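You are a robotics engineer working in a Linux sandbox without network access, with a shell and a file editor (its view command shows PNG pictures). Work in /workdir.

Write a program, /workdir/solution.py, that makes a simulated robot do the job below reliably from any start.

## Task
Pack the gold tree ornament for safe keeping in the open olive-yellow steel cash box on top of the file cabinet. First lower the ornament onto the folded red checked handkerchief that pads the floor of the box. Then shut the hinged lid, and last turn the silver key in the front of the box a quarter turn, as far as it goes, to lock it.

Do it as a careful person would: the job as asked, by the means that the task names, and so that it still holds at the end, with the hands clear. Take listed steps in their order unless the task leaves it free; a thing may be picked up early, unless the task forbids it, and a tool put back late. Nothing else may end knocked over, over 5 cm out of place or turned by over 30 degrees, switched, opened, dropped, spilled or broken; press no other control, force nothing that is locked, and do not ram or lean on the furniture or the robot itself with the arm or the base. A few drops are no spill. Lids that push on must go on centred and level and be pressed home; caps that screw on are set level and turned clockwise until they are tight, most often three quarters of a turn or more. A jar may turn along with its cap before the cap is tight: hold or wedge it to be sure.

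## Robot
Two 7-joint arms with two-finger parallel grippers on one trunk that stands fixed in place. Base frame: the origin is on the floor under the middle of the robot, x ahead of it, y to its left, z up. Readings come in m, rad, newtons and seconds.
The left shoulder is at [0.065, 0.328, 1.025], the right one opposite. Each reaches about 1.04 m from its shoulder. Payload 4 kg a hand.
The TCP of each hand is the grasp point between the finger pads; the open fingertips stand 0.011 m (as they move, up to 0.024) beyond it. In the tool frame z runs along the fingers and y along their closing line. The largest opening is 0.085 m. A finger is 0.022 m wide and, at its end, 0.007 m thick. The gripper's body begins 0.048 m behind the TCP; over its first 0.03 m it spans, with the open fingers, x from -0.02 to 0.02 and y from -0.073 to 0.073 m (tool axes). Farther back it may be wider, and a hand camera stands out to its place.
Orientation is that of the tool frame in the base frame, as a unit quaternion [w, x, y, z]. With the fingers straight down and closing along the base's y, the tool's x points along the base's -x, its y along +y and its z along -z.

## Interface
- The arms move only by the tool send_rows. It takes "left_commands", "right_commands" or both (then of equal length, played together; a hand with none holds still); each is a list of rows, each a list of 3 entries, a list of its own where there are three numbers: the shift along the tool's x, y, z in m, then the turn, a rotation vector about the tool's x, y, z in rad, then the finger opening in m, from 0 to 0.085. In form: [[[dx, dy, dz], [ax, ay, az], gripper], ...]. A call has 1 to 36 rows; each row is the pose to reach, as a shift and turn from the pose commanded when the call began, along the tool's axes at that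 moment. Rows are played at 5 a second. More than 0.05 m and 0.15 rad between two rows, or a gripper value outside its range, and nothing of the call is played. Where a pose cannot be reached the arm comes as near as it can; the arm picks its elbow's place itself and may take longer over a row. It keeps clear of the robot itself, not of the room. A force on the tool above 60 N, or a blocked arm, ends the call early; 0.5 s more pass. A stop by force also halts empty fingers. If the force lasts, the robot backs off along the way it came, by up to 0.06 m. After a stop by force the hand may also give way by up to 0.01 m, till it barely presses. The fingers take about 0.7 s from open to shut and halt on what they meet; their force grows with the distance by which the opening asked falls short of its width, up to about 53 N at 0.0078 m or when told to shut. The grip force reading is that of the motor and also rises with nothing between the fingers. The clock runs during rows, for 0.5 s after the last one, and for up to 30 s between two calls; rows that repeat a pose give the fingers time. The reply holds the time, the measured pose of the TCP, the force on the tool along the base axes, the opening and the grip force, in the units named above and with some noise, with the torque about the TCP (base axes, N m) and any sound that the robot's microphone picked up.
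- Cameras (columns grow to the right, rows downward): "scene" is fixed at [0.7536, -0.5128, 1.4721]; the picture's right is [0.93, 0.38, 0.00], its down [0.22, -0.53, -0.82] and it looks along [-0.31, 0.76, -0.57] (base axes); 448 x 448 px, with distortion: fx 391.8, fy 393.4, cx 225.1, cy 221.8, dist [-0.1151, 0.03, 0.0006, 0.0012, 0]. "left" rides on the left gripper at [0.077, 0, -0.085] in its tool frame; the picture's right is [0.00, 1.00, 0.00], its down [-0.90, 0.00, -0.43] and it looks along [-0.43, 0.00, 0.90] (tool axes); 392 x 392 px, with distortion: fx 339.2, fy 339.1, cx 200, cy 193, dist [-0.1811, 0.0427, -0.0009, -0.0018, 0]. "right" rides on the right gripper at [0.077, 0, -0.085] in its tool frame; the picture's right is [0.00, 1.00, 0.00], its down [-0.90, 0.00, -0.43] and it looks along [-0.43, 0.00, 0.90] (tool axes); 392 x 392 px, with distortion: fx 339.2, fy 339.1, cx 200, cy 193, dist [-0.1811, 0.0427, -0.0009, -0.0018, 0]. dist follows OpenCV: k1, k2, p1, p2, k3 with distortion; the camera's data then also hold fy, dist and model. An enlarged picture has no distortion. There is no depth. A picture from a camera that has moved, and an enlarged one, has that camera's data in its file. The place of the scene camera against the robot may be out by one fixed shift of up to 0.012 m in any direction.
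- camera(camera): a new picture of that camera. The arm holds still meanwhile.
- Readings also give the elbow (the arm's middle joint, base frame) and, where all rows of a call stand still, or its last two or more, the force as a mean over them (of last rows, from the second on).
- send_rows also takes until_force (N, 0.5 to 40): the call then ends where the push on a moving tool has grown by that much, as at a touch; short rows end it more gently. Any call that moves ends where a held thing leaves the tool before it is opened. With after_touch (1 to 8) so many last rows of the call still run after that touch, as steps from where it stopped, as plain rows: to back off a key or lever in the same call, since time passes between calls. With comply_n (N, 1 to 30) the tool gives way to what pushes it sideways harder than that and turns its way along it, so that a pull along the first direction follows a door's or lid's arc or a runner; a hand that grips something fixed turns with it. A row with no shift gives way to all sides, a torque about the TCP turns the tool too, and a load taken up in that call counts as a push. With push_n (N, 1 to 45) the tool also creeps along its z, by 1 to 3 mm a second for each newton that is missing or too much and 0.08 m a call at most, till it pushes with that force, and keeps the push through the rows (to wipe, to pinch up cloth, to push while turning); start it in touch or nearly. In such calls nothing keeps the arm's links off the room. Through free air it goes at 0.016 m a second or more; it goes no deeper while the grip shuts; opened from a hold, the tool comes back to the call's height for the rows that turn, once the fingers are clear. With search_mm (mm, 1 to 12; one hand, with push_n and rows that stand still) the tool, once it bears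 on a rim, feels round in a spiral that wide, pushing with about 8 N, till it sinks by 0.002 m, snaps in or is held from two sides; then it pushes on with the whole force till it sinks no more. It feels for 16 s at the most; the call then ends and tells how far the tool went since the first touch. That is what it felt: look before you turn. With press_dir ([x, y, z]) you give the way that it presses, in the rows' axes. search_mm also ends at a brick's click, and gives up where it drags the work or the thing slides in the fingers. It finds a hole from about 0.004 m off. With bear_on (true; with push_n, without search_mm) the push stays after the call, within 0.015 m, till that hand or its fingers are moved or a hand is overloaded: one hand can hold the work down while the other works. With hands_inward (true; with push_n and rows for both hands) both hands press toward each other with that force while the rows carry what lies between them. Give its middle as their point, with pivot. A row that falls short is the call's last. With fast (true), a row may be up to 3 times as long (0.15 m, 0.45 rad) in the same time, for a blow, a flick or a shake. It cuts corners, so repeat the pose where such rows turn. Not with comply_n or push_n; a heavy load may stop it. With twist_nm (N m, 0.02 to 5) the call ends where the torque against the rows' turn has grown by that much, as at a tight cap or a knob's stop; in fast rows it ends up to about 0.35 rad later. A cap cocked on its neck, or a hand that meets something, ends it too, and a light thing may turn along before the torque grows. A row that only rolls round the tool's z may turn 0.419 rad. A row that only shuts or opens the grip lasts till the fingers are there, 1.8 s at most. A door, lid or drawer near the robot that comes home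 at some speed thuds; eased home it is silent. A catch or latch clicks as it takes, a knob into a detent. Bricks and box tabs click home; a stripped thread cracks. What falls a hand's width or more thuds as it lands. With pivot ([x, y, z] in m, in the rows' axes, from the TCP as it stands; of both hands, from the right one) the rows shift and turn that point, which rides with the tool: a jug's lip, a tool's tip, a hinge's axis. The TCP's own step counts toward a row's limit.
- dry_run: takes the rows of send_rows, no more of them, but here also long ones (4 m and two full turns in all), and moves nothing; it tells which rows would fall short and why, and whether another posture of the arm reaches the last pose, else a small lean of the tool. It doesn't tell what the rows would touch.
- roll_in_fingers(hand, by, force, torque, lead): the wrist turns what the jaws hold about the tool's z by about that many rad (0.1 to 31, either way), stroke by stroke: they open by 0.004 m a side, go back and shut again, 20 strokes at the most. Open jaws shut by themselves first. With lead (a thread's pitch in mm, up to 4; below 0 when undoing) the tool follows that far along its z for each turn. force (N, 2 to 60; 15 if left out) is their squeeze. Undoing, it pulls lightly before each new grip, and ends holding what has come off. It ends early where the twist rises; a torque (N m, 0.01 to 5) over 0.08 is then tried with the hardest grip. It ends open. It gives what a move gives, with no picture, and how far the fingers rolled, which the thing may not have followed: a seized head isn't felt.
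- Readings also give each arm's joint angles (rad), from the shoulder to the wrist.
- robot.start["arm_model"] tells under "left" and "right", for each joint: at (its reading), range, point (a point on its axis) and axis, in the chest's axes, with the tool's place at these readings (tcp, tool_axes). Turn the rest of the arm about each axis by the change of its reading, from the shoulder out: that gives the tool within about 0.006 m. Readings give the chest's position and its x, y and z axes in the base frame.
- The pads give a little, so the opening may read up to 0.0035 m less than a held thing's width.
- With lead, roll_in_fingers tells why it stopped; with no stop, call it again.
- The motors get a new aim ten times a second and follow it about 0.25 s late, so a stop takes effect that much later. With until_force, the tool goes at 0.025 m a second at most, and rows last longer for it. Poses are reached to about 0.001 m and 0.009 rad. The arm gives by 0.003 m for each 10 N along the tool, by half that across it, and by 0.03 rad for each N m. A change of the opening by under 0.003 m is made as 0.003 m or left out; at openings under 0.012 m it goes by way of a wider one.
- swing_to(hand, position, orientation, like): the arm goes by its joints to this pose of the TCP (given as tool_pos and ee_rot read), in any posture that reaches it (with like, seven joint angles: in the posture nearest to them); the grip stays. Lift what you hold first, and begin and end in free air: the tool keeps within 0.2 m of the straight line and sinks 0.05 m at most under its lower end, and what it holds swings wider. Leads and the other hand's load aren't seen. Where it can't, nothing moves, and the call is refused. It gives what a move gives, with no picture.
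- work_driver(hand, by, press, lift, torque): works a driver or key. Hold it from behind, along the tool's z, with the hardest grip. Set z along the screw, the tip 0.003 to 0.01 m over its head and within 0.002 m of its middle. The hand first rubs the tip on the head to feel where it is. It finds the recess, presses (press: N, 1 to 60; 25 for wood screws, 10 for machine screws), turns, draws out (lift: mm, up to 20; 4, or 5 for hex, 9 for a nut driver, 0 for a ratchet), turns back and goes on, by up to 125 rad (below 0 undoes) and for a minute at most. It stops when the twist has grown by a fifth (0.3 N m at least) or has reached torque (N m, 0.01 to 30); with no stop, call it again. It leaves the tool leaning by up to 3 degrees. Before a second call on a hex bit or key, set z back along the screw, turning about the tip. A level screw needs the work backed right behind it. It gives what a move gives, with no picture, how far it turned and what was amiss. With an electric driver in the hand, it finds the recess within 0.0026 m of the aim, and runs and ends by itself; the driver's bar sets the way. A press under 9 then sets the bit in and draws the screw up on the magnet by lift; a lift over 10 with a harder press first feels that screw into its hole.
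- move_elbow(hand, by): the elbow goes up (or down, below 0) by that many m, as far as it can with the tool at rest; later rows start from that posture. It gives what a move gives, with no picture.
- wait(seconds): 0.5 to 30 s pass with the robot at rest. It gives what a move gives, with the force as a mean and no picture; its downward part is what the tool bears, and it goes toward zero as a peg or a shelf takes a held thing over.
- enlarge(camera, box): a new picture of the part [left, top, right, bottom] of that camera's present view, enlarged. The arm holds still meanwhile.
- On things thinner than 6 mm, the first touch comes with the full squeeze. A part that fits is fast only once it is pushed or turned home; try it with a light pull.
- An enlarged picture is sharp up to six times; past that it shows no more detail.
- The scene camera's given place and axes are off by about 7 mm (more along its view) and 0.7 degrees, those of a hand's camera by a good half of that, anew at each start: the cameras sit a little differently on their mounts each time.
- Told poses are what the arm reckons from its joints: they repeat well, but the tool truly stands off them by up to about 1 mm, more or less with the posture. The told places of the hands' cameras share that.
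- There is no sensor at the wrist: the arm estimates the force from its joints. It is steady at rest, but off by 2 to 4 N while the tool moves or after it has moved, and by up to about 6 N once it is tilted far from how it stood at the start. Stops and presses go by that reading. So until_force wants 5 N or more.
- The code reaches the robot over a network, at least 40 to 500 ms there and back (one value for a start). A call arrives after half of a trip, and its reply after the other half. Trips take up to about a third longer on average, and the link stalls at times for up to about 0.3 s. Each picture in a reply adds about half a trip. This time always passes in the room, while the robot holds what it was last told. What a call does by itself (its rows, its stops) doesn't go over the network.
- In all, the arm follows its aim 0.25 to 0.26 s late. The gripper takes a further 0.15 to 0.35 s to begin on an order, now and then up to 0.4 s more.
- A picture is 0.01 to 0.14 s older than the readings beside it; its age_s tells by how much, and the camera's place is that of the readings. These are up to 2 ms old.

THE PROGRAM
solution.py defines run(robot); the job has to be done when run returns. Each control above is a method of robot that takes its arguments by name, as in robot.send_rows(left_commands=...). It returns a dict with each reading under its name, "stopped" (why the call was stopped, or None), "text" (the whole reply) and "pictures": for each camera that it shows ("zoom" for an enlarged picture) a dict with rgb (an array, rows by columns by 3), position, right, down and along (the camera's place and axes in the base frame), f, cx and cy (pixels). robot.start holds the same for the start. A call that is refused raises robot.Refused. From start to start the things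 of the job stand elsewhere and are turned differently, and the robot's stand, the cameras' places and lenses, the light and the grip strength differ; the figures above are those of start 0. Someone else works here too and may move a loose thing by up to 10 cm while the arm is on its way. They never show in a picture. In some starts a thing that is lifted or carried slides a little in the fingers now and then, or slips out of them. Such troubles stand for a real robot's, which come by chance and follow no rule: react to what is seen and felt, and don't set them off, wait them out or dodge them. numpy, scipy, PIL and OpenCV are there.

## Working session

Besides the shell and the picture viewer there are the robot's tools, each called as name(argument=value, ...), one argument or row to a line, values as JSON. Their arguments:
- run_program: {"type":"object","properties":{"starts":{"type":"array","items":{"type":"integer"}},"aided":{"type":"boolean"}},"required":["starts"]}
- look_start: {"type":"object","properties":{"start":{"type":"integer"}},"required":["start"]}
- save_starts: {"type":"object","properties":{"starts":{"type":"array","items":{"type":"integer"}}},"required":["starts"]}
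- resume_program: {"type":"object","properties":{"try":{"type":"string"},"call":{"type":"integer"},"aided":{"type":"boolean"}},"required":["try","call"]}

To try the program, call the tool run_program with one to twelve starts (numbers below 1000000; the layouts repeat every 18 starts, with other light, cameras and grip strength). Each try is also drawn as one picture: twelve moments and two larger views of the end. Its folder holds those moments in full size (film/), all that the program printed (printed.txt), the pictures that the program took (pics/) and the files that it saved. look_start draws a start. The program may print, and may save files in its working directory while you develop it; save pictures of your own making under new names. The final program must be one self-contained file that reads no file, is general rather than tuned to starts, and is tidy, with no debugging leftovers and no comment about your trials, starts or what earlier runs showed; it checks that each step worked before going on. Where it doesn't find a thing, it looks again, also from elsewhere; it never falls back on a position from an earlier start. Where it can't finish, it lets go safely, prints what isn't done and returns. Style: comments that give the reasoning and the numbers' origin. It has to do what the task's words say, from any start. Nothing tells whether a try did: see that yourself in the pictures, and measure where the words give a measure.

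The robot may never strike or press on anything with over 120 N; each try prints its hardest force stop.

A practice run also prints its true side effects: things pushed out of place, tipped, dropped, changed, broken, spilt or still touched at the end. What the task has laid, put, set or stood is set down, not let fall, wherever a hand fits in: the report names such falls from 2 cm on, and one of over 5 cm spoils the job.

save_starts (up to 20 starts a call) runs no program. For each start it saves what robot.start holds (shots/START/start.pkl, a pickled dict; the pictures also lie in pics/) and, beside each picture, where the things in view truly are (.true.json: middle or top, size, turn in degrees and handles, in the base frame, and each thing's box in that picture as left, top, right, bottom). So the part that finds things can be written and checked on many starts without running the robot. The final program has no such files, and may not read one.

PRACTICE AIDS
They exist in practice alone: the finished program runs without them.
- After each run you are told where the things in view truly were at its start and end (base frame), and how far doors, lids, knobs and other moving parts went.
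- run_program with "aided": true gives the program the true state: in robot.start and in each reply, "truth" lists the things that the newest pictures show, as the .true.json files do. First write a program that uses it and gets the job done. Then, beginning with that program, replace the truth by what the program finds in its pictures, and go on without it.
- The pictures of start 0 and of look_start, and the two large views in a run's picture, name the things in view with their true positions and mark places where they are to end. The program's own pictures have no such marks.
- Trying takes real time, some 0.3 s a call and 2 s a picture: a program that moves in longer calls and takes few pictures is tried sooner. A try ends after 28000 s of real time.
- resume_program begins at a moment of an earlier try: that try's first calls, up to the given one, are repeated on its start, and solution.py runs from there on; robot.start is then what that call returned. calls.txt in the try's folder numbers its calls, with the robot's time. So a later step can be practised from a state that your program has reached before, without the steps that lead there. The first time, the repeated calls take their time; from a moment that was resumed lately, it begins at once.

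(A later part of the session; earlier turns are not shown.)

```bash
cd /workdir; cat solution.py
```

```text
"""Pack the gold ornament in the cash box, shut the lid and lock it with the key.

A model of the box is fitted to its olive outline in the pictures; the lid's tab, the key
and all obstacles follow from that pose. Each step picks the hand and the lean of the tool
that leave the most room, looks again from close by, acts, and checks the outcome.
Units are metres, radians and newtons.
"""
from contextlib import suppress
from dataclasses import dataclass, replace
from itertools import product

import cv2
import numpy as np
from scipy.ndimage import gaussian_filter1d, map_coordinates
from scipy.spatial.transform import Rotation

X, Y, Z = np.eye(3)
DEG = np.pi / 180

# Sizes of the things, measured on them. Box axes: origin in the middle of its underside,
# x from the key to the hinge, y to the left as seen from the key, z up.
HALF_DEPTH, HALF_WIDTH, RIM = 0.090, 0.125, 0.070
CORNER, BEVEL, WALL = 0.010, 0.003, 0.003
HINGE = np.array([HALF_DEPTH, 0.0, RIM])
# Lid axes: origin on the hinge, the same as the box's axes when the lid is shut.
LID_LENGTH, LID_HEIGHT = 0.180, 0.024
TAB_END, TAB_HEIGHT, TAB_WIDTH, TAB_THICK = 0.197, 0.021, 0.050, 0.004
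LID_OPEN = 105 * DEG
# The key's bow is a flat plate that stands out of the front, along the key's axis.
KEY_HEIGHT, BOW_MIDDLE, BOW_END, BOW_WIDTH, BOW_THICK = 0.045, -0.108, -0.118, 0.022, 0.003
CLOTH_TOP = 0.013                        # top of the handkerchief over the box's underside
BALL_RADIUS = 0.0295                     # the ornament is 0.058 tall and 0.060 wide
# The clear tray that holds the ornament: its lip in plan, and heights over the cabinet top.
TRAY_HALF, TRAY_CORNER, TRAY_LIP = np.array([0.100, 0.070]), 0.028, 0.010
TRAY_FLOOR, TRAY_RIM = 0.008, 0.044

# The gripper, from the robot's data sheet.
WIDEST, FINGER_WIDTH = 0.085, 0.022
CAMERA_AT = np.array([0.077, 0.0, -0.085])
CAMERA_PITCH = np.arcsin(0.43)           # the hand camera looks this far in toward the fingers


class Trouble(Exception):
    """A step can't go on as planned; the text says why."""


class OutOfReach(Trouble):
    """The arm in use can't make a move that the step needs."""


def unit(v):
    return v / np.linalg.norm(v)


def turn(vector):
    """Rotation matrix of a rotation vector."""
    return cv2.Rodrigues(np.asarray(vector, float))[0]


def turn_of(matrix):
    """Rotation vector of a rotation matrix."""
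    return Rotation.from_matrix(matrix).as_rotvec()


def heading(v):
    return np.arctan2(v[1], v[0])


def leaning(azimuth, tilt):
    """Tool axes pointing toward `azimuth`, `tilt` off straight down, with the jaws closing
    level and the camera on top, where it is clear of rims and of the cabinet."""
    return turn(azimuth * Z) @ turn(-tilt * Y) @ np.diag([1.0, -1.0, -1.0])


def fingertip(opening):
    """How far the fingertips stand beyond the TCP. They swing on 57 mm links, from
    0.024 m when shut back to 0.011 m when wide open."""
    return 0.024 - 0.057 + np.sqrt(0.057 ** 2 - max(opening / 2 - 0.006, 0.0) ** 2)


def rounded_outline(inset, height):
    """Points round the box's plan, `inset` inside its walls."""
    angle = (np.arange(4)[:, None] * 90 + np.linspace(0, 90, 5)) * DEG
    x = np.array([[1], [-1], [-1], [1]]) * (HALF_DEPTH - CORNER) + (CORNER - inset) * np.cos(angle)
    y = np.array([[1], [1], [-1], [-1]]) * (HALF_WIDTH - CORNER) + (CORNER - inset) * np.sin(angle)
    return np.column_stack([x.ravel(), y.ravel(), np.full(x.size, height)])


def corners(low, high):
    return np.array(np.meshgrid(*zip(low, high))).reshape(3, -1).T


BODY_POINTS = np.vstack([rounded_outline(BEVEL, 0), rounded_outline(0, BEVEL),
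                         rounded_outline(0, RIM)])
LID_POINTS = np.vstack([rounded_outline(0, 0.001), rounded_outline(0, LID_HEIGHT - BEVEL),
                        rounded_outline(BEVEL, LID_HEIGHT)]) - HALF_DEPTH * X
TAB_LOW = (-TAB_END, -TAB_WIDTH / 2, TAB_HEIGHT - TAB_THICK / 2)
TAB_HIGH = (-LID_LENGTH, TAB_WIDTH / 2, TAB_HEIGHT + TAB_THICK / 2)
TAB_POINTS = corners(TAB_LOW, TAB_HIGH)


@dataclass(frozen=True)
class Box:
    """Where the cash box stands, and how far its lid is open."""
    x: float
    y: float
    z: float
    yaw: float
    lid: float

    @property
    def numbers(self):
        return np.array([self.x, self.y, self.z, self.yaw, self.lid])

    @property
    def origin(self):
        return np.array([self.x, self.y, self.z])

    @property
    def axes(self):
        return turn(self.yaw * Z)

    @property
    def lid_axes(self):
        return self.axes @ turn(self.lid * Y)

    def at(self, points):
        """From box axes to the base frame."""
        return np.asarray(points) @ self.axes.T + self.origin

    def on_lid(self, points):
        """From lid axes to the base frame."""
        return np.asarray(points) @ self.lid_axes.T + self.at(HINGE)

    def local(self, points):
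        """From the base frame to box axes."""
        return (points - self.origin) @ self.axes

    def parts(self):
        """Body, lid and tab, each as the corners of a convex solid."""
        return [self.at(BODY_POINTS), self.on_lid(LID_POINTS), self.on_lid(TAB_POINTS)]

    def distance(self, points):
        """Distance of each point from the box, its lid and key, and the cabinet top."""
        def block(p, low, high):
            gap = np.maximum(np.subtract(low, p), np.subtract(p, high))
            return np.linalg.norm(np.maximum(gap, 0), axis=1) + np.minimum(gap.max(axis=1), 0)

        d, w, bow = HALF_DEPTH, HALF_WIDTH, BOW_WIDTH / 2
        p = self.local(points)
        mirrored = np.column_stack([np.abs(p[:, :2]), p[:, 2]])
        q = (points - self.at(HINGE)) @ self.lid_axes
        return np.min([
            p[:, 2],
            block(mirrored, (d - WALL, -w, 0), (d, w, RIM)),
            block(mirrored, (-d, w - WALL, 0), (d, w, RIM)),
            block(p, (BOW_END, -bow, KEY_HEIGHT - bow), (-d, bow, KEY_HEIGHT + bow)),
            block(q, (-LID_LENGTH, -w, 0), (0, w, LID_HEIGHT)),
            block(q, TAB_LOW, TAB_HIGH),
            block(q, (-0.10, -0.07, 0), (-0.08, 0.07, 0.06)),    # the carrying handle
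        ], axis=0)


def beyond_lip(plan):
    """How far points in the tray's plan lie outside its lip; below 0 inside."""
    gap = np.abs(plan) - TRAY_HALF + TRAY_CORNER
    return (np.linalg.norm(np.maximum(gap, 0), axis=-1) + np.minimum(gap.max(axis=-1), 0)
            - TRAY_CORNER)


@dataclass(frozen=True)
class Tray:
    """Where the tray stands; the origin lies on the cabinet top."""
    origin: np.ndarray
    yaw: float

    def local(self, points):
        return (points - self.origin) @ turn(self.yaw * Z)

    def distance(self, points):
        """Distance of each point from the tray's wall and floor."""
        p = self.local(points)
        out = beyond_lip(p[:, :2])
        wall = np.maximum([np.abs(out + TRAY_LIP / 2) - TRAY_LIP / 2, p[:, 2] - TRAY_RIM], 0)
        floor = np.maximum([out, p[:, 2] - TRAY_FLOOR], 0)
        return np.minimum(np.hypot(*wall), np.hypot(*floor))


class View:
    """One picture, its camera, and the colour measures that tell the things apart.

    `mount` is the camera's error against its told pose (shift and turn in its own axes).
    It is shared by all views of that camera and improves as the box is fitted.
    """

    def __init__(self, camera, picture, mount, tool=None):
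        self.camera, self.mount, self.tool = camera, mount, tool
        self.told_position = np.array(picture["position"], float)
        self.told_axes = Rotation.from_matrix(
            np.column_stack([picture[k] for k in ("right", "down", "along")])).as_matrix()
        self.focal = np.array([picture["f"], picture.get("fy", picture["f"])])
        self.centre = np.array([picture["cx"], picture["cy"]])
        self.dist = np.array(picture.get("dist", np.zeros(5)), float)
        rgb = cv2.GaussianBlur(picture["rgb"].astype(np.float32), (0, 0), 0.7) + 4
        red, self.bright, self.blue = np.moveaxis(rgb, 2, 0)
        # Colour ratios don't change with the brightness of the light. As (redness,
        # yellowness): box (0.12, 0.5), cabinet (0.1, 0.17), cloth (0.55, 0.16),
        # wood (0.5, 0.7), gold (0.28, 1.0); a colour cast shifts both by up to 0.06.
        self.redness = np.log(red / self.bright)
        self.yellowness = np.log(self.bright / self.blue)
        # This mix is 0.35 on the box's paint and under 0.15 on the cabinet and on wood.
        self.olive = (1.6 * self.bright - 0.6 * red - self.blue) / (self.bright + 4)

    def pose(self, mount=None):
        mount = self.mount if mount is None else mount
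        return self.told_position + self.told_axes @ mount[:3], self.told_axes @ turn(mount[3:])

    def in_camera(self, points, mount=None):
        position, axes = self.pose(mount)
        return (np.atleast_2d(points) - position) @ axes

    def pixels(self, flat):
        """Pixels of pinhole coordinates (OpenCV's lens model)."""
        x, y = flat[..., 0], flat[..., 1]
        k1, k2, p1, p2, k3 = self.dist
        r2 = x * x + y * y
        k = 1 + r2 * (k1 + r2 * (k2 + r2 * k3))
        bent = np.stack([x * k + 2 * p1 * x * y + p2 * (r2 + 2 * x * x),
                         y * k + 2 * p2 * x * y + p1 * (r2 + 2 * y * y)], axis=-1)
        return bent * self.focal + self.centre

    def flat(self, points, mount=None):
        """Pinhole coordinates of points in the base frame."""
        p = self.in_camera(points, mount)
        return p[:, :2] / np.maximum(p[:, 2:], 0.01)

    def project(self, points, mount=None):
        return self.pixels(self.flat(points, mount))

    def rays(self, pixels):
        """Unit directions, in the base frame, of these pixels."""
        bent = (np.atleast_2d(pixels) - self.centre) / self.focal
        flat = cv2.undistortPointsIter(bent[:, None], np.eye(3), self.dist, None, None,
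                                       (cv2.TERM_CRITERIA_COUNT, 20, 0))[:, 0]
        rays = np.column_stack([flat, np.ones(len(flat))]) @ self.pose()[1].T
        return rays / np.linalg.norm(rays, axis=1, keepdims=True)

    def on_level(self, pixels, height):
        """Where the rays of these pixels meet a level plane."""
        position, rays = self.pose()[0], self.rays(pixels)
        return position + rays * (height - position[2]) / rays[:, 2:]

    def hide(self, middle, radius):
        """Blank out what lies within a ball."""
        rays = self.rays(pixels_of(np.ones_like(self.bright)))
        hidden = np.linalg.norm(np.cross(rays, middle - self.pose()[0]), axis=1) < radius
        self.olive.flat[hidden], self.bright.flat[hidden] = np.nan, 0

    def paint(self):
        """Mask of the box's olive paint."""
        return ((self.olive > 0.23) & (self.redness < 0.27) & (self.redness > -0.05)
                & (self.yellowness < 0.8) & (self.bright > 35))


def sample(image, pixels):
    """The image's values at these pixels; NaN outside it."""
    return map_coordinates(image, [pixels[..., 1], pixels[..., 0]], order=1, cval=np.nan)


def steepest_fall(image, starts, normals, reach):
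    """Search `reach` pixels both ways along each normal for the image's steepest fall.
    Returns the pixels of the edges and which of them are true peaks of the slope."""
    steps = np.arange(-reach - 3, reach + 3.1, 0.5)
    profile = sample(image, starts[:, None] + steps[:, None] * normals[:, None])
    fall = np.nan_to_num(-gaussian_filter1d(profile, 2, axis=1, order=1), nan=-1e3)
    rows, best = np.arange(len(starts)), fall[:, 6:-6].argmax(axis=1) + 6
    before, peak, after = (fall[rows, best + k] for k in (-1, 0, 1))
    found = (peak >= np.maximum(before, after)) & (np.minimum(before, after) > -1e3)
    between = np.clip(0.5 * (before - after) / (before - 2 * peak + after - 1e-9), -1, 1)
    return starts + (steps[best] + 0.5 * between)[:, None] * normals, found


def blobs(mask, smallest):
    """The mask's connected patches, largest first."""
    mask = cv2.morphologyEx(mask.astype(np.uint8), cv2.MORPH_OPEN, np.ones((3, 3), np.uint8))
    _, labels, stats, _ = cv2.connectedComponentsWithStats(mask)
    areas = stats[1:, cv2.CC_STAT_AREA]
    return [labels == k + 1 for k in np.argsort(-areas)[:6] if areas[k] >= smallest]


def pixels_of(mask):
    return np.argwhere(mask)[:, ::-1].astype(float)


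def outline_weights(view, box):
    """Points every 4 pixels along the model's outline, as weights on its corners, and the
    same for a step along the outline."""
    parts = [(view.flat(p) * view.focal[0]).astype(np.float32) for p in box.parts()]
    hulls = [cv2.convexHull(p, returnPoints=False)[:, 0] for p in parts]
    first = np.cumsum([0] + [len(p) for p in parts])
    one = np.eye(first[-1])
    points, steps = [], []
    for k, (part, hull) in enumerate(zip(parts, hulls)):
        others = [parts[j][hulls[j]] for j in range(len(parts)) if j != k]
        for a, b in zip(hull, np.roll(hull, -1)):
            count = min(int(np.linalg.norm(part[a] - part[b]) / 4 + 0.7), 150)
            for t in (np.arange(count) + 0.5) / max(count, 1):
                weights = (1 - t) * one[first[k] + a] + t * one[first[k] + b]
                points.append(weights)
                steps.append((one[first[k] + b] - one[first[k] + a], others))
    points = np.reshape(points, (-1, len(one)))
    flat = view.flat(points @ np.vstack(box.parts()))
    shown = [i for i, p in enumerate(flat) if p @ p < 0.9 and all(
        cv2.pointPolygonTest(other, tuple(p * view.focal[0]), True) < -3 for other in steps[i][1])]
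    return points[shown], np.reshape([steps[i][0] for i in shown], (-1, len(one)))


def outline_edges(view, box, reach):
    """Match the model's outline to the edge of the paint. Returns the weights, edge pixels
    and normals of the matches, and how many outline points were open to view."""
    weights, steps = outline_weights(view, box)
    model = np.vstack(box.parts())
    starts = view.project(weights @ model)
    along = view.project((weights + 0.01 * steps) @ model) - starts
    normals = along[:, ::-1] * [1, -1] / np.linalg.norm(along, axis=1, keepdims=True)
    edges, found = steepest_fall(view.olive, starts, normals, reach)
    inside, outside = (sample(view.olive, edges + k * normals) for k in (-3, 3))
    found &= (inside > 0.22) & (inside - outside > 0.12)
    # Where the picture is dark, the black gripper may hide the outline.
    open_to_view = np.sum(sample(view.bright, starts - 3 * normals) > 70)
    return weights[found], edges[found], normals[found], open_to_view


def pad_outline(view):
    """Points along the end and the far side of each finger pad, in the base frame, with
    their pixels and outward normals. The pads stand dark against the background, and their
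    places on the tool are known, so they tie the camera to the TCP."""
    position, axes, opening = view.tool
    t = np.linspace(0.15, 0.85, 8)[:, None]
    points, steps, inward = [], [], []
    for side in (-1, 1):
        corner = np.array([-FINGER_WIDTH / 2, side * opening / 2, fingertip(opening)])
< truncated lines 343-1143 >
... and less with less of either."""
        azimuths = self.facing(ball) + np.arange(-110, 111, step) * DEG
        by_tilt = {grasp.tilt: replace(grasps[0], tilt=grasp.tilt, spin=0) for grasp in grasps}
        margin = {tilt: [self.arm.margin([grasp.pose(ball, a)]) for a in azimuths]
                  for tilt, grasp in by_tilt.items()}
        ease = np.minimum(np.array([margin[grasp.tilt] for grasp in grasps]) / EASY, 1)
        opened, shut = gripper_spheres(BALL_OPEN), gripper_spheres(BALL_WIDTH)
        stages = [(opened, back, 0) for back in np.linspace(0, APPROACH, 6)]
        stages += [(shut, 0, up) for up in np.linspace(0, level - ball[2], 4)]
        for grasp, row in zip(grasps, ease):
            poses = {k: grasp.pose(ball, azimuths[k]) for k in np.flatnonzero(row > 0)}
            for spheres, back, up in stages:
                if (left := np.flatnonzero(row > 0)).size:
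                    moved = [shifted(drawn_back(poses[k], back), up * Z) for k in left]
                    row[left] = np.minimum(row[left], self.room(spheres, moved) / 0.010)
        return ease, azimuths

    def plan(self, places, goal, level):
        """The best grasps, one for each azimuth, that work both where the ornament lies and
        at the goal. The hand only turns about the vertical in between, so the ornament stays
        upright. Where room is tight, the angles are tried in finer steps. Returns rows of
        ease, grasp, and the azimuths at the two places."""
        for step in (10, 5):
            grasps = [Grasp(tilt * DEG, spin * DEG, np.array([x, 0, z]) / 1000)
                      for tilt in range(0, 61, step) for spin in np.arange(-90, 91, 1.5 * step)
                      for x, z in places]
            pick, there = self.ease(self.ball, grasps, level, step)
            place, here = self.ease(goal, grasps, level, step)
            pick, place, there = pick[:, :, None], place[:, None, :], there[:, None]
            ease = np.minimum(pick, place)
            # The tighter place counts most; small turns of hand and arm decide between equals.
            score = (ease + 0.1 * (pick + place) - np.array([[[g.cost]] for g in grasps])
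                     - 0.05 * np.abs(there - here) - 0.03 * np.abs(there - there.mean()))
            score[ease < 0.15] = -np.inf
            plans = []
            for a in np.argsort(-score.max(axis=(0, 2)))[:5]:
                g, b = np.unravel_index(score[:, a].argmax(), score[:, a].shape)
                if np.isfinite(score[g, a, b]):
                    plans.append((ease[g, a, b], grasps[g], there[a, 0], here[b]))
            if roomy(plans):
                break
        return plans

    def pick_up(self, plans, goal, level):
        """Grip the ornament by one of the plans and lift its middle to `level`."""
        arm, ways = self.arm, []
        for _, grasp, there, here in plans:
            low, down = grasp.pose(self.ball, there), grasp.pose(goal, here)
            ways.append([drawn_back(low, APPROACH), low, shifted(low, (level - self.ball[2]) * Z),
                         shifted(down, (level - goal[2]) * Z), down])
        arm.opening = BALL_OPEN
        _, grasp, azimuth, _ = plans[self.enter(ways)]
        # Close in along the fingers, and make sure each time that the ornament is still there.
        for back in (0.05, 0.0, None):
            sighting = self.sight_ornament(self.look())
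            if not sighting:
                raise Trouble("the ornament has moved")
            self.sightings.append(sighting)
            self.check_still()
            self.ball = fused(self.sightings)
            if back is not None:
                self.reach(drawn_back(grasp.pose(self.ball, azimuth), back), "the ornament")
        for opening in BALL_GRIPS:      # a nip meets the ornament where it is narrower
            arm.grip(opening)
            if arm.reading("gripper_force") > 14:
                break
        self.grasp, self.picked_at = grasp, arm.pose
        self.check_hold()
        arm.move([shifted(arm.aim, max(level - self.ball[2], 0.01) * Z)], speed=0.06, touching=True)
        self.check_hold()

    def holds_ornament(self):
        """With nothing between them the jaws would have reached their opening, and read 0 N."""
        return abs(self.arm.width - BALL_WIDTH) < 0.008 and self.arm.reading("gripper_force") > 6

    def check_hold(self):
        if not self.holds_ornament():
            raise Trouble("the ornament isn't in the fingers")

    def carry(self, goal, level):
        """Bring the ornament over the goal, at `level`."""
        grasp, axes = self.grasp, self.arm.pose[1]
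        (ease,), azimuths = self.ease(goal, [grasp], level, 5)
        downs = [grasp.pose(goal, a) for a in azimuths]
        turns = np.array([np.linalg.norm(turn_of(down[1] @ axes.T)) for down in downs])
        self.enter([[shifted(downs[k], (level - goal[2]) * Z), downs[k]]
                    for k in np.argsort(0.05 * turns - ease)[:5] if ease[k] > 0.1])
        self.check_hold()

    def set_down(self, goal):
        """Lower the ornament, the last part slowly, until it is felt to stand; then let go.
        It may touch up to 25 mm early, if it has slid toward the fingertips."""
        arm, start = self.arm, self.arm.pose
        down = goal - start[1] @ self.grasp.held, start[1]
        arm.move([raised(down, start[0][2])], speed=0.05)
        self.check_hold()
        arm.move([shifted(down, 0.01 * Z)], speed=0.05, until_force=FELT)
        arm.move([shifted(down, -0.012 * Z)], speed=0.012, until_force=6)
        if arm.pose[0][2] - down[0][2] > 0.025:
            arm.move([start], speed=0.05)
            raise Trouble("the hand met something while lowering the ornament")
        self.release(BALL_OPEN)
        self.ball = goal

    def release(self, opening):
        """Open the fingers and draw them back the way they point."""
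        self.arm.grip(opening)
        self.grasp = None
        with suppress(OutOfReach):
            self.arm.move([drawn_back(self.arm.pose, 0.06)], speed=0.06)

    def free_ornament(self):
        """Find the ornament and plan its way. If it lies too near a wall for a full grasp,
        first move it to the middle of the tray or the box, barely lifted."""
        self.locate_ornament()
        plans, middle = self.plan(FULL_GRASPS, self.rest(), self.box.z + CARRY), self.rest()
        if self.tray and not self.in_box(self.ball):
            middle = self.tray.origin + (TRAY_FLOOR + BALL_RADIUS) * Z
        if not roomy(plans) and np.linalg.norm(middle - self.ball) > 0.02:
            level = middle[2] + 0.012
            self.pick_up(self.plan(NIPS, middle, level) or plans, middle, level)
            self.carry(middle, level)
            self.set_down(middle)
            self.locate_ornament()
            plans = self.plan(FULL_GRASPS, self.rest(), self.box.z + CARRY)
        return plans

    def pack(self):
        """An ornament that has slipped is picked up again, wherever it lies, and lowered."""
        plans = self.free_ornament()
        level, goal = self.box.z + CARRY, None
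        self.pick_up(plans, self.rest(), level)
        for _ in range(4):      # until a look finds the box still where the ornament was brought
            self.follow_box([self.look(), self.look("scene")])
            if goal is not None and np.linalg.norm(self.rest() - goal) < 0.01:
                break
            goal = self.rest()
            self.carry(goal, level)
        else:
            raise Trouble("the box keeps moving")
        self.set_down(self.rest())
        if not self.packed(self.face_box()):
            raise Trouble("the ornament doesn't lie on the middle of the handkerchief")

    def packed(self, view):
        """Whether the ornament shows well within the handkerchief, whose edges are 50 mm
        from its middle."""
        sighting = self.sight_ornament(view)
        return sighting and apart(sighting, self.rest()) < 0.025

    # Shutting the lid

    def lid_way(self, tilts):
        """The approach to the tab and the arc from there to the shut lid."""
        arc = lid_arc(self.box, tilts, np.linspace(self.box.lid, 0, 7))
        return [drawn_back(arc[0], 0.05), *arc]

    def lid_ease(self, arm):
        """How well the arm follows the lid with each pair of tilts; 1 is well enough."""
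        return np.array([min(arm.margin(self.lid_way(tilts)) / EASY, 1) for tilts in LID_TILTS])

    def lower_lid(self):
        """Pinch the tab and guide the lid all the way: let go early, it would fall.
        Returns whether the catch was heard to take."""
        arm, box = self.arm, self.box
        choices = LID_TILTS[np.argsort(-self.lid_ease(arm), kind="stable")]
        arm.opening = TAB_OPEN
        tilts = choices[self.enter([self.lid_way(tilts) for tilts in choices])]
        self.reach(lid_arc(box, tilts, [box.lid])[0], "the lid's tab")
        arm.grip(TAB_GRIP)
        if abs(arm.width - TAB_WIDTH) > 0.002:
            raise Trouble("the lid's tab isn't in the fingers")
        clicks = arm.clicks
        arm.move(lid_arc(box, tilts, np.linspace(box.lid, AJAR, 25)), speed=0.08, touching=True)
        # The last bit goes slowly, and 2 degrees too far for the arm's give. The pinch
        # passes on 12 N without slipping.
        arm.move(lid_arc(box, tilts, np.linspace(AJAR, -2 * DEG, 4)),
                 speed=0.02, touching=True, until_force=12)
        self.box = replace(box, lid=0.0)
        self.release(TAB_OPEN)
        return arm.clicks > clicks

    def press_lid(self):
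        """Press the lid home with shut fingers, just behind its tab, with the 40 N that the
        stiffest catch takes. The arm gives 12 mm under that."""
        spot = self.box.on_lid([0.015 - LID_LENGTH, 0, LID_HEIGHT])
        touches = [drawn_back((spot, leaning(self.box.yaw, tilt * DEG)), fingertip(0))
                   for tilt in (25, 15, 35)]
        ways = [[shifted(touch, 0.03 * Z), shifted(touch, -0.04 * Z)] for touch in touches]
        self.arm.opening = 0.0
        above, below = ways[self.enter(ways)]
        self.arm.move([below], speed=0.012, until_force=40)
        self.arm.move([above], speed=0.05)

    def shut(self):
        self.use(lambda arm: self.lid_ease(arm).max())
        view, clicked = self.face_box(height=0.12), False
        if self.box.lid > 90 * DEG and not self.packed(view):
            self.pack()
            raise Trouble("the ornament had to be laid in again")
        if self.box.lid > AJAR:
            clicked = self.lower_lid()
            self.face_box()
        if self.box.lid < AJAR and (not clicked or self.box.lid > SHUT):
            self.press_lid()
            self.face_box()
        if self.box.lid > SHUT:
            raise Trouble("the lid isn't shut")

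    # Locking

    def key_way(self, tilt, back):
        """The approach to the key and the stroke from there."""
        arc = key_arc(self.box, tilt, back)
        return [drawn_back(arc[0], 0.06), *arc]

    def key_ease(self, arm):
        """How well the arm makes a stroke with each tilt; 1 is well enough."""
        spheres = gripper_spheres(KEY_OPEN, pads=False)
        ways = [self.key_way(tilt, KEY_STROKE) for tilt in KEY_TILTS]
        return np.array([min(arm.margin(way) / EASY, self.room(spheres, way).min() / 0.015, 1)
                         for way in ways])

    def grip_key(self, back):
        """Grip the bow with the hand rolled back by this much. Returns the way from there to
        upright, and the angle between bow and pads, which follows from the width."""
        arm, spheres = self.arm, gripper_spheres(KEY_OPEN, pads=False)
        choices = KEY_TILTS[np.argsort(-self.key_ease(arm), kind="stable")]
        ways = [self.key_way(tilt, back) for tilt in choices]
        ways = [way for way in ways if self.room(spheres, way).min() > 0.004]
        arm.opening = KEY_OPEN
        _, *arc = ways[self.enter(ways)]
        self.reach(arc[0], "the key")
        arm.grip(0.0)
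        if not BOW_THICK / 2 < arm.width < BOW_WIDTH + 0.003:
            raise Trouble("the key isn't in the fingers")
        return arc, np.arcsin(np.clip((arm.width - BOW_THICK) / (BOW_WIDTH - BOW_THICK), 0, 1))

    def lock(self):
        """Feel how far the bow is from upright, and turn it by no more than that. The hand
        can't roll back a whole quarter turn, but pads that close aslant on the bow turn it
        the first part of the way themselves. A last grip finds it upright and at its stop."""
        self.use(lambda arm: self.key_ease(arm).max())
        upright = False
        for _ in range(5):
            self.face_box(depth=-0.07)
            if self.box.lid > SHUT:
                raise Trouble("the lid isn't shut")
            if upright:
                return
            arc, left = self.grip_key(0)
            upright = left < 5 * DEG    # 1.7 mm of width, more than the reading errs
            if not upright:
                self.release(KEY_OPEN)
                arc, _ = self.grip_key(min(left, KEY_STROKE))
            self.arm.move(arc, spin=0.3, touching=True, twist_nm=1.0)
            self.release(KEY_OPEN)
        raise Trouble("the key doesn't turn all the way")

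    # Retries

    def recover(self):
        """After a hitch: put the ornament back if it is held, let go, and back off."""
        arm = self.arm
        if self.grasp and self.holds_ornament():
            with suppress(Trouble):
                self.enter([[shifted(self.picked_at, 0.012 * Z)]])
            with suppress(Trouble):
                arm.move([shifted(arm.pose, (self.box.z - arm.pose[0][2]) * Z)],
                         speed=0.02, until_force=6)
        if arm:
            with suppress(Trouble):
                self.release(max(arm.opening, min(arm.width + 0.016, BALL_OPEN)))

    def persist(self, step, tries):
        """Do a step, from a fresh look after each hitch. Returns whether it worked."""
        self.shunned = None
        for _ in range(tries):
            try:
                step()
                return True
            except (Trouble, self.robot.Refused, np.linalg.LinAlgError) as trouble:
                print(f"{step.__name__}: {trouble}")
                if isinstance(trouble, OutOfReach):
                    self.shunned = self.arm
                self.recover()
        return False


def run(robot):
    job = Job(robot)
    # The ornament gets most tries: it may be moved and may slip, each more than once.
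    steps = [(job.find_box, 1, "finding the box"), (job.pack, 8, "packing the ornament"),
             (job.shut, 4, "shutting the lid"), (job.lock, 4, "locking the box")]
    while steps and job.persist(*steps[0][:2]):
        del steps[0]
    if job.arm:
        with suppress(Trouble):
            job.rise(job.arm)
    if steps:
        print("Not done:", ", ".join(name for _, _, name in steps))
    else:
        print("Done: the ornament is packed, and the box is shut and locked.")
```

```bash
cd /workdir; python3 - <<'E'
from PIL import Image
import glob
d='runs/029_start36002/pics/'
names=['076_scene','084_right','088_right','091_right','092_scene','095_right','096_scene','115_right','116_scene','127_right','128_scene']
W=448
im=Image.new('RGB',(W*4,W*3))
for i,n in enumerate(names):
    p=Image.open(d+n+'.png').convert('RGB').resize((W,W))
    im.paste(p,((i%4)*W,(i//4)*W))
im.save('/tmp/k.png')
E
```

```text
(no output)
```

View /tmp/k.png

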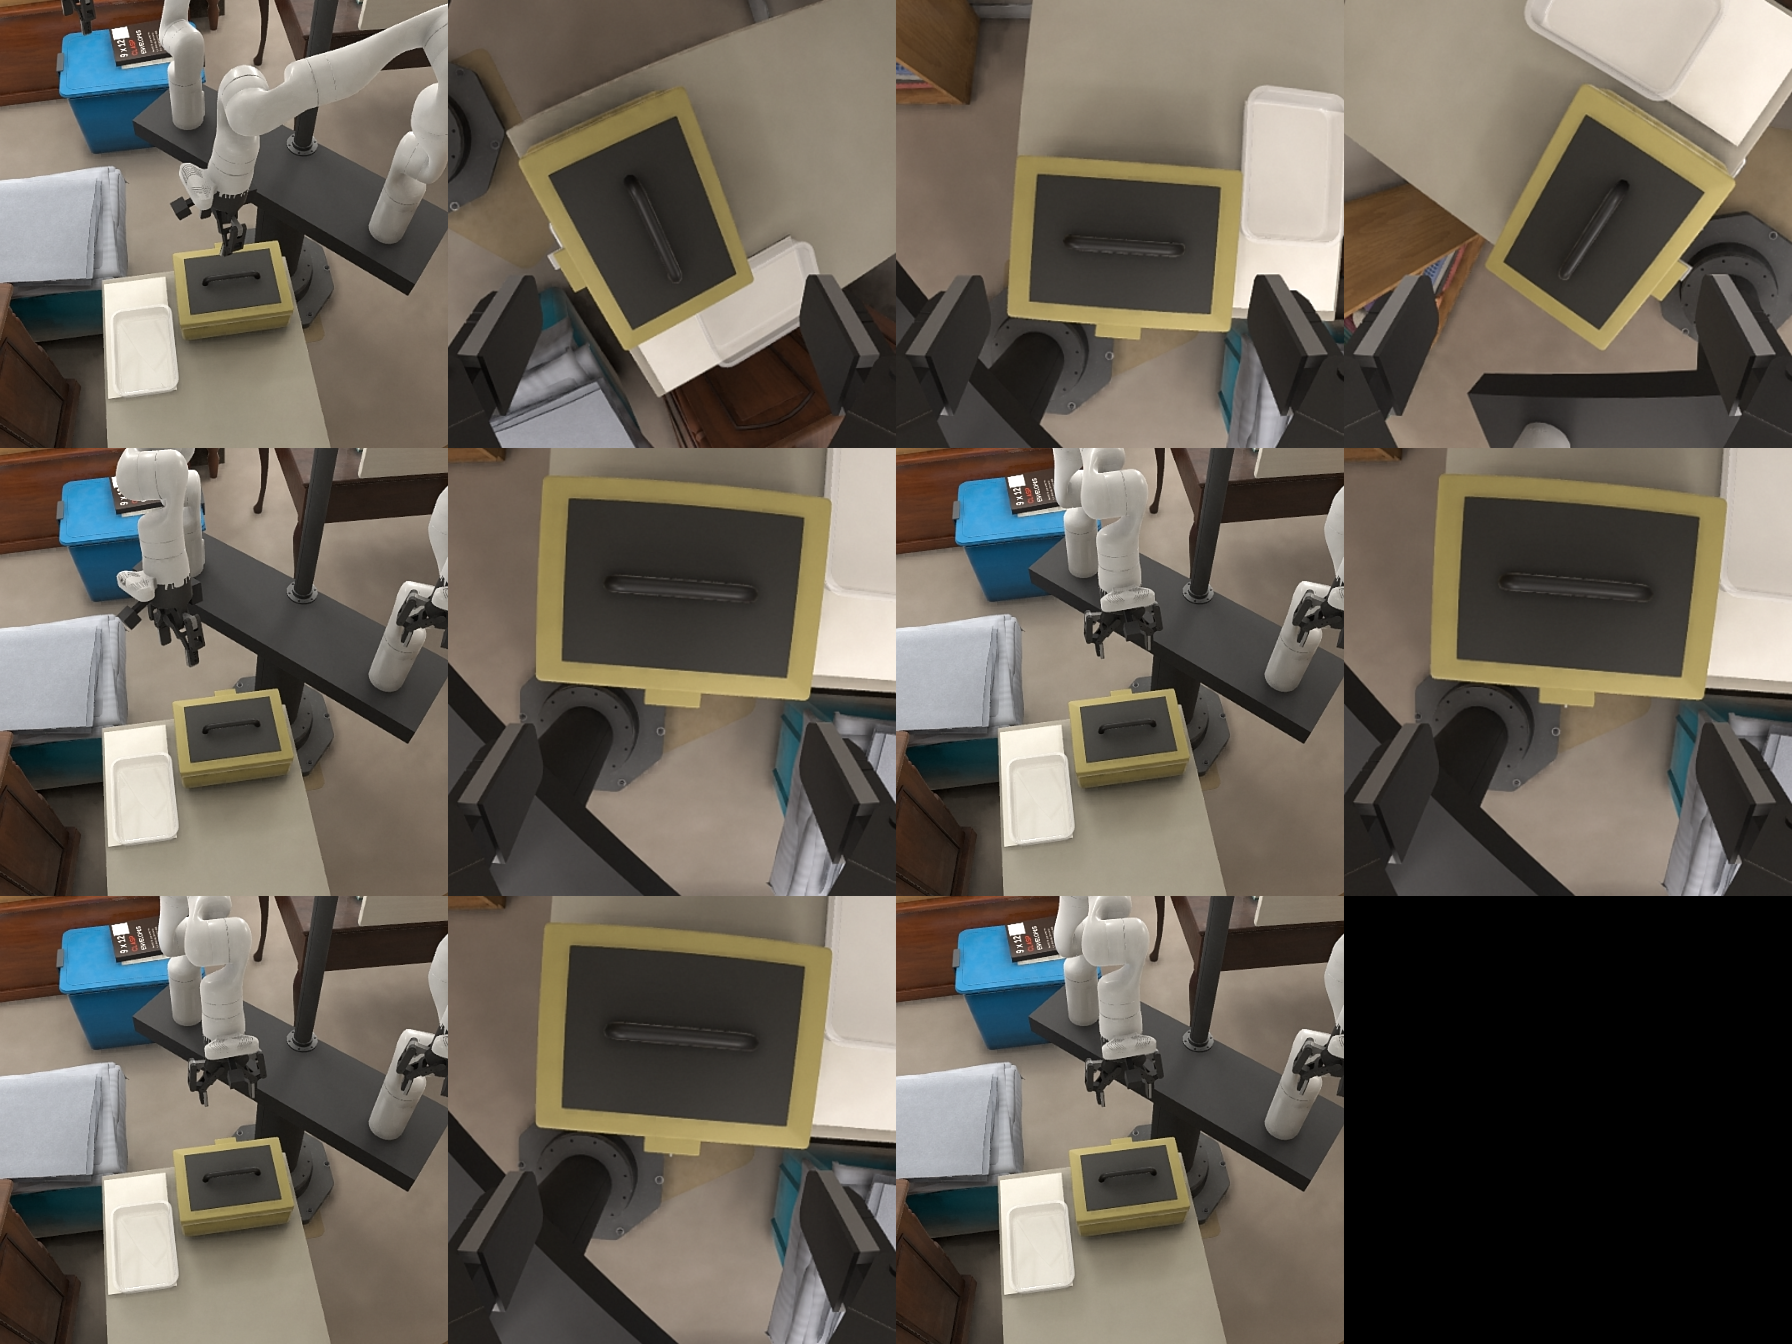

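View /workdir/runs/029_start36002/film.png

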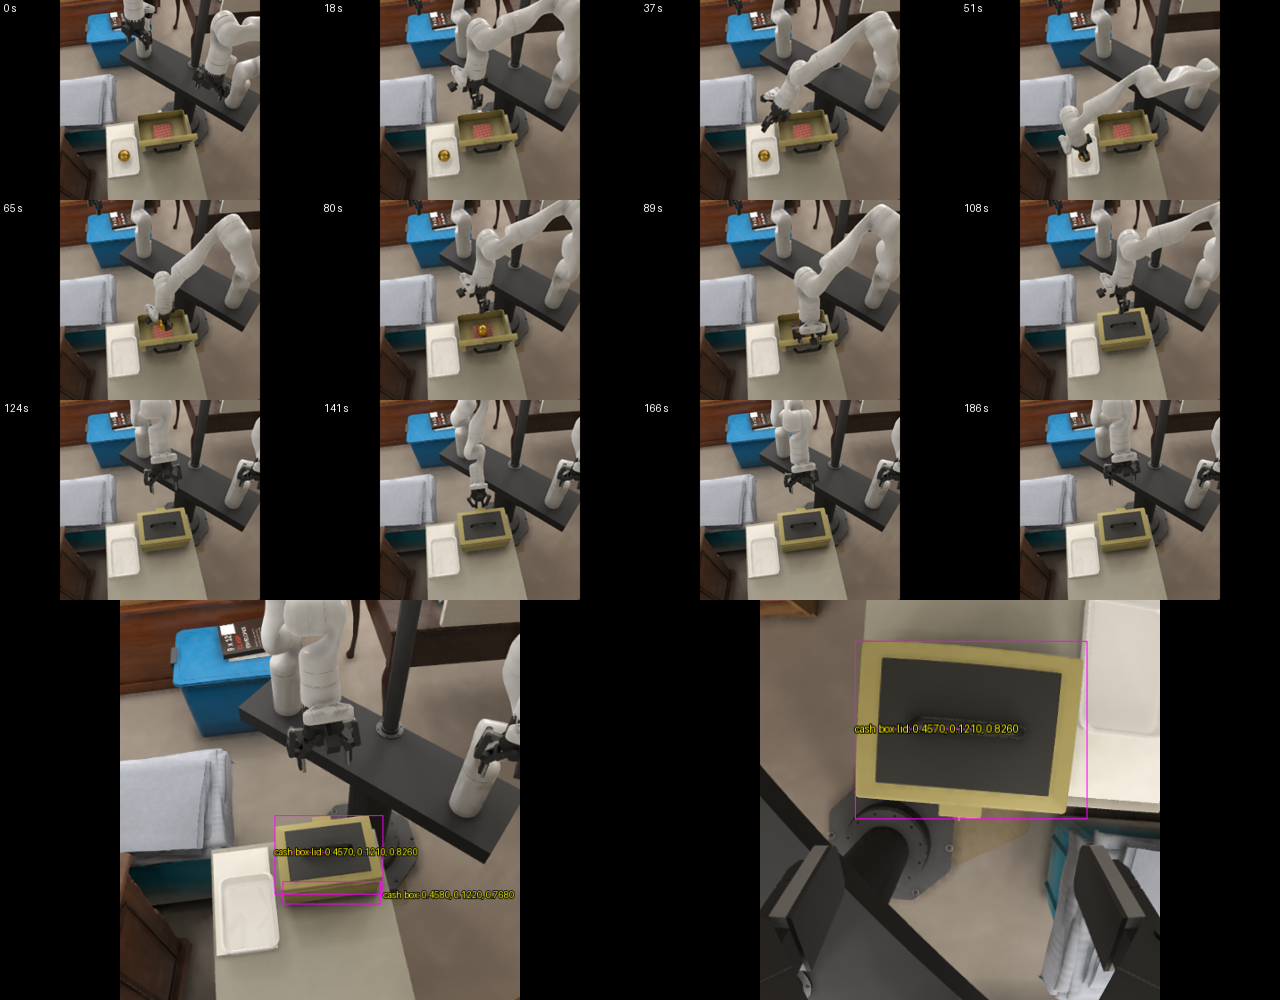

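```bash
cd /workdir; cat dev/build.sh dev/ex.sh; ls dev; sed -n 1,330p src/c_arm.py
```

```text
#!/bin/bash
cd /workdir; cat src/a_geometry.py src/b_vision.py src/c_arm.py src/d_job.py > solution.py
if [ "$1" = final ]; then python3 - <<'PY'
import re
s=open('solution.py').read()
s=s.replace("    def log(self, *a):\n        pass\n\n","")
s=''.join(l for l in s.splitlines(True) if not re.match(r'\s*(self|job)\.log\(',l))
open('solution.py','w').write(s)
PY
else cat dev/hook.py >> solution.py; fi
python3 -c "import ast;ast.parse(open('solution.py').read())"
#!/bin/bash
# build solution.py = sources + hook + an experiment that replaces run
cd /workdir; cat src/a_geometry.py src/b_vision.py src/c_arm.py src/d_job.py $1 dev/hook.py > solution.py
python3 -c "import ast;ast.parse(open('solution.py').read())"
base.py
build.sh
e1.py
e2.py
e3.py
e4.py
e5.py
e6.py
ex.sh
final_v1.py
fit0.py
grid.py
hook.py
kin.py
lastopen.py
ld.py
lib.py
m.png
m002.npy
mont.py
moves.py
ortho.py
ov_left_0.png
ov_left_1.png
ov_right_0.png
ov_right_1.png
ov_scene_0.png
ov_scene_1.png
overview.py
res.py
show.py
src_old
stat.py
t1.py
t10.py
t11.py
t12.py
t13.py
t14.py
t15.py
t16.py
t17.py
t18.py
t19.py
t2.py
t20.py
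t21.py
t22.py
t23.py
t24.py
t25.py
t26.py
t27.py
t3.py
t30.py
t31.py
t32.py
t33.py
t34.py
t35.py
t36.py
t37.py
t38.py
t4.py
t5.py
t6.py
t7.py
t8.py
t9.py
viz.py
def gripper_spheres(opening, pads=True):
    """Spheres that cover the gripper and the wrist, as rows of x, y, z, radius in tool axes."""
    tip, half = fingertip(opening), opening / 2
    spheres = [(0, y, -0.068, 0.02) for y in (-0.025, 0, 0.025)]                # palm
    spheres += [(0, 0, z, 0.045) for z in np.arange(-0.115, -0.32, -0.025)]     # wrist
    spheres += [(-0.046, 0, z, 0.021) for z in (-0.092, -0.115)]                # side block
    spheres += [(0.082, 0, -0.097, 0.024), (0.055, 0, -0.11, 0.012)]            # hand camera
    spheres += [(0.056, y, -0.147, 0.026) for y in (-0.028, 0, 0.028)]          # its housing
    joint, knuckle = np.array([half + 0.014, tip - 0.047]), np.array([0.06, tip - 0.082])
    for x, side in product((-1, 1), (-1, 1)):
        for y, z in np.linspace(joint, knuckle, 4):                             # finger links
            spheres.append((x * 0.007, side * y, z, 0.011))
        if pads:    # 7 mm thick at the tip, 14 mm at the root
            spheres += [(x * FINGER_WIDTH / 2, side * (half + y), tip, 0) for y in (0, 0.007)]
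            for back, r in np.linspace((0.004, 0.004), (0.036, 0.007), 5):
                spheres.append((x * (FINGER_WIDTH / 2 - r), side * (half + r), tip - back, r))
    return np.array(spheres)


def between(start, end, shift, angle):
    """Poses from `start` (left out) to `end`, at most `shift` and `angle` apart.
    A pose is the TCP's position and the tool's axes, as the columns of a matrix."""
    (p0, axes0), (p1, axes1) = start, end
    vector = turn_of(axes0.T @ axes1)
    count = int(max(np.linalg.norm(p1 - p0) / shift, np.linalg.norm(vector) / angle)) + 1
    return [(p0 + (p1 - p0) * t, axes0 @ turn(vector * t))
            for t in np.arange(1, count + 1) / count]


def filled(poses, shift, angle):
    """The first pose, and on through the others in even steps."""
    return [poses[0]] + [pose for start, end in zip(poses, poses[1:])
                         for pose in between(start, end, shift, angle)]


def shifted(pose, by):
    return pose[0] + by, pose[1]


def raised(pose, height):
    """The pose moved straight up to at least this height."""
    return shifted(pose, max(height - pose[0][2], 0) * Z)


def drawn_back(pose, by):
    """The pose moved back along the tool's own axis."""
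    return shifted(pose, -by * pose[1][:, 2])


class Arm:
    """One arm: a model of its joints to plan with, and its moves."""

    def __init__(self, robot, hand, readings):
        self.robot, self.hand, self.readings = robot, hand, readings
        model = robot.start["arm_model"][hand]
        chest, chest_axes = np.array(readings["chest position"]), np.array(readings["chest axes"])
        self.model_angles, self.limits = np.array(model["at"]), np.array(model["range"])
        self.joint_points = np.array(model["point"]) @ chest_axes + chest
        self.joint_axes = np.array([unit(a) for a in np.array(model["axis"]) @ chest_axes])
        self.model_tcp = np.array(model["tcp"]) @ chest_axes + chest
        self.model_axes = Rotation.from_matrix((model["tool_axes"] @ chest_axes).T).as_matrix()
        self.trunk, self.shoulder = chest[:2], self.joint_points[1]
        self.opening = WIDEST       # the opening that the next rows ask for
        self.aim = self.pose        # the pose last commanded
        self.clicks = 0             # how many calls have heard a click

    def reading(self, name):
        return self.readings[f"{self.hand}_{name}"]

    @property
    def pose(self):
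        w, x, y, z = self.reading("ee_rot")
        return np.array(self.reading("tool_pos")), Rotation.from_quat([x, y, z, w]).as_matrix()

    @property
    def width(self):
        return self.reading("grip_width")

    def forward(self, angles):
        """The tool's pose, and each joint's point and axis, at these joint angles."""
        rotation, shift, points, axes = np.eye(3), np.zeros(3), [], []
        for point, axis, angle in zip(self.joint_points, self.joint_axes,
                                      angles - self.model_angles):
            points.append(rotation @ point + shift)
            axes.append(rotation @ axis)
            rotation = rotation @ turn(axis * angle)
            shift = points[-1] - rotation @ point
        tool = rotation @ self.model_tcp + shift, rotation @ self.model_axes
        return tool, np.array(points), np.array(axes)

    def slack(self, angles):
        return np.minimum(angles - self.limits[:, 0], self.limits[:, 1] - angles)

    def solve(self, pose, angles=None):
        """Joint angles for a pose, or None. Without `angles` to start from, the posture is
        the plain one: facing the target with the elbow up, over everything on the cabinet."""
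        if angles is None:
            facing = heading(drawn_back(pose, 0.2)[0] - self.shoulder)
            angles = np.array([facing * self.joint_axes[0, 2], 0.6, 0, 1.4, 0, 0.7, 0])
            axes, _, joint_axes = self.forward(angles)
            angles[6] = turn_of(pose[1] @ axes[1].T) @ joint_axes[6]
        for _ in range(30):
            (position, axes), points, joint_axes = self.forward(angles)
            error = np.concatenate([pose[0] - position, 0.3 * turn_of(pose[1] @ axes.T)])
            if np.linalg.norm(error) < 0.001:
                return angles
            # Damped least squares, in which joints near their ends move least.
            slopes = np.vstack([np.cross(joint_axes, position - points).T, 0.3 * joint_axes.T])
            eager = slopes * np.clip(self.slack(angles) / 0.5, 0.05, 1)
            change = eager.T @ np.linalg.solve(eager @ slopes.T + 2e-4 * np.eye(6), error)
            angles = np.clip(angles + change * min(1, 0.3 / np.abs(change).max()), *self.limits.T)
        return None

    def margin(self, poses):
        """How near any joint comes to its end along these poses; below 0 if out of reach.
        An upright upper arm counts as an end too: past it, the elbow swings round. So does
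        the trunk's pole, with the forearm 0.1 m from its axis; 1 cm counts as 0.05 rad."""
        angles, least = None, np.inf
        for pose in poses:
            angles = self.solve(pose, angles)
            if angles is None:
                return -1.0
            elbow, wrist = self.forward(angles)[1][[3, 5]]
            pole = np.linalg.norm(np.linspace(elbow, wrist, 6)[:, :2] - self.trunk, axis=1).min()
            outward = unit(elbow - self.shoulder)[:2] @ unit((wrist - self.shoulder)[:2])
            least = min(least, self.slack(angles).min(), outward, 5 * (pole - 0.1))
        return least

    def rows(self, origin, poses):
        position, axes = origin
        return {f"{self.hand}_commands": [
            [((p - position) @ axes).tolist(), turn_of(axes.T @ a).tolist(), float(self.opening)]
            for p, a in poses]}

    def can_follow(self, poses):
        """Ask the robot whether it reaches these poses, in turn, from where it is."""
        try:
            return "short" not in self.robot.dry_run(**self.rows(self.pose, poses))["text"]
        except self.robot.Refused:
            return False

    def note(self, reply):
        self.readings.update(reply)
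        self.clicks += "click" in reply["text"]

    def move(self, poses, speed=0.2, spin=0.6, touching=False, **stops):
        """Go through the poses at `speed` (m/s) and `spin` (rad/s); rows play 5 a second.
        Rows count from the pose last commanded. In free air the measured pose stands for
        that, which keeps errors from adding up; while `touching` it would add the arm's
        give each time. Returns whether one of the `stops` ended the move."""
        origin = self.aim if touching else self.pose
        way = filled([origin, *poses], speed / 5, spin / 5)[1:] + [poses[-1]]
        for first in range(0, len(way), 36):
            part = way[first:first + 36]
            reply = self.robot.send_rows(**self.rows(origin, part), **stops)
            self.note(reply)
            stopped, short = reply["stopped"], "out of reach" in reply["text"]
            origin = self.aim = self.pose if stopped or short else part[-1]
            if stopped and "asked" in stopped:
                return True
            if stopped:
                raise Trouble(stopped.split(";")[0])
            if short:
                raise OutOfReach(f"the {self.hand} arm fell short")
        return False

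    def grip(self, opening):
        """Set the fingers, with the tool still. The rows give them 1.2 s, enough to arrive."""
        self.opening = opening
        self.note(self.robot.send_rows(**self.rows(self.aim, [self.aim] * 6)))

    def swing(self, poses):
        """Go by the joints to the first of these poses that works, in the plain posture."""
        for pose in poses:
            angles = self.solve(pose)
            x, y, z, w = Rotation.from_matrix(pose[1]).as_quat().tolist()
            if angles is not None:
                with suppress(self.robot.Refused):
                    self.note(self.robot.swing_to(hand=self.hand, position=pose[0].tolist(),
                                                  orientation=[w, x, y, z], like=angles.tolist()))
                    self.aim = self.pose
            if np.linalg.norm(self.pose[0] - pose[0]) < 0.02:
                return
        raise OutOfReach(f"the {self.hand} arm can't swing into place")
```

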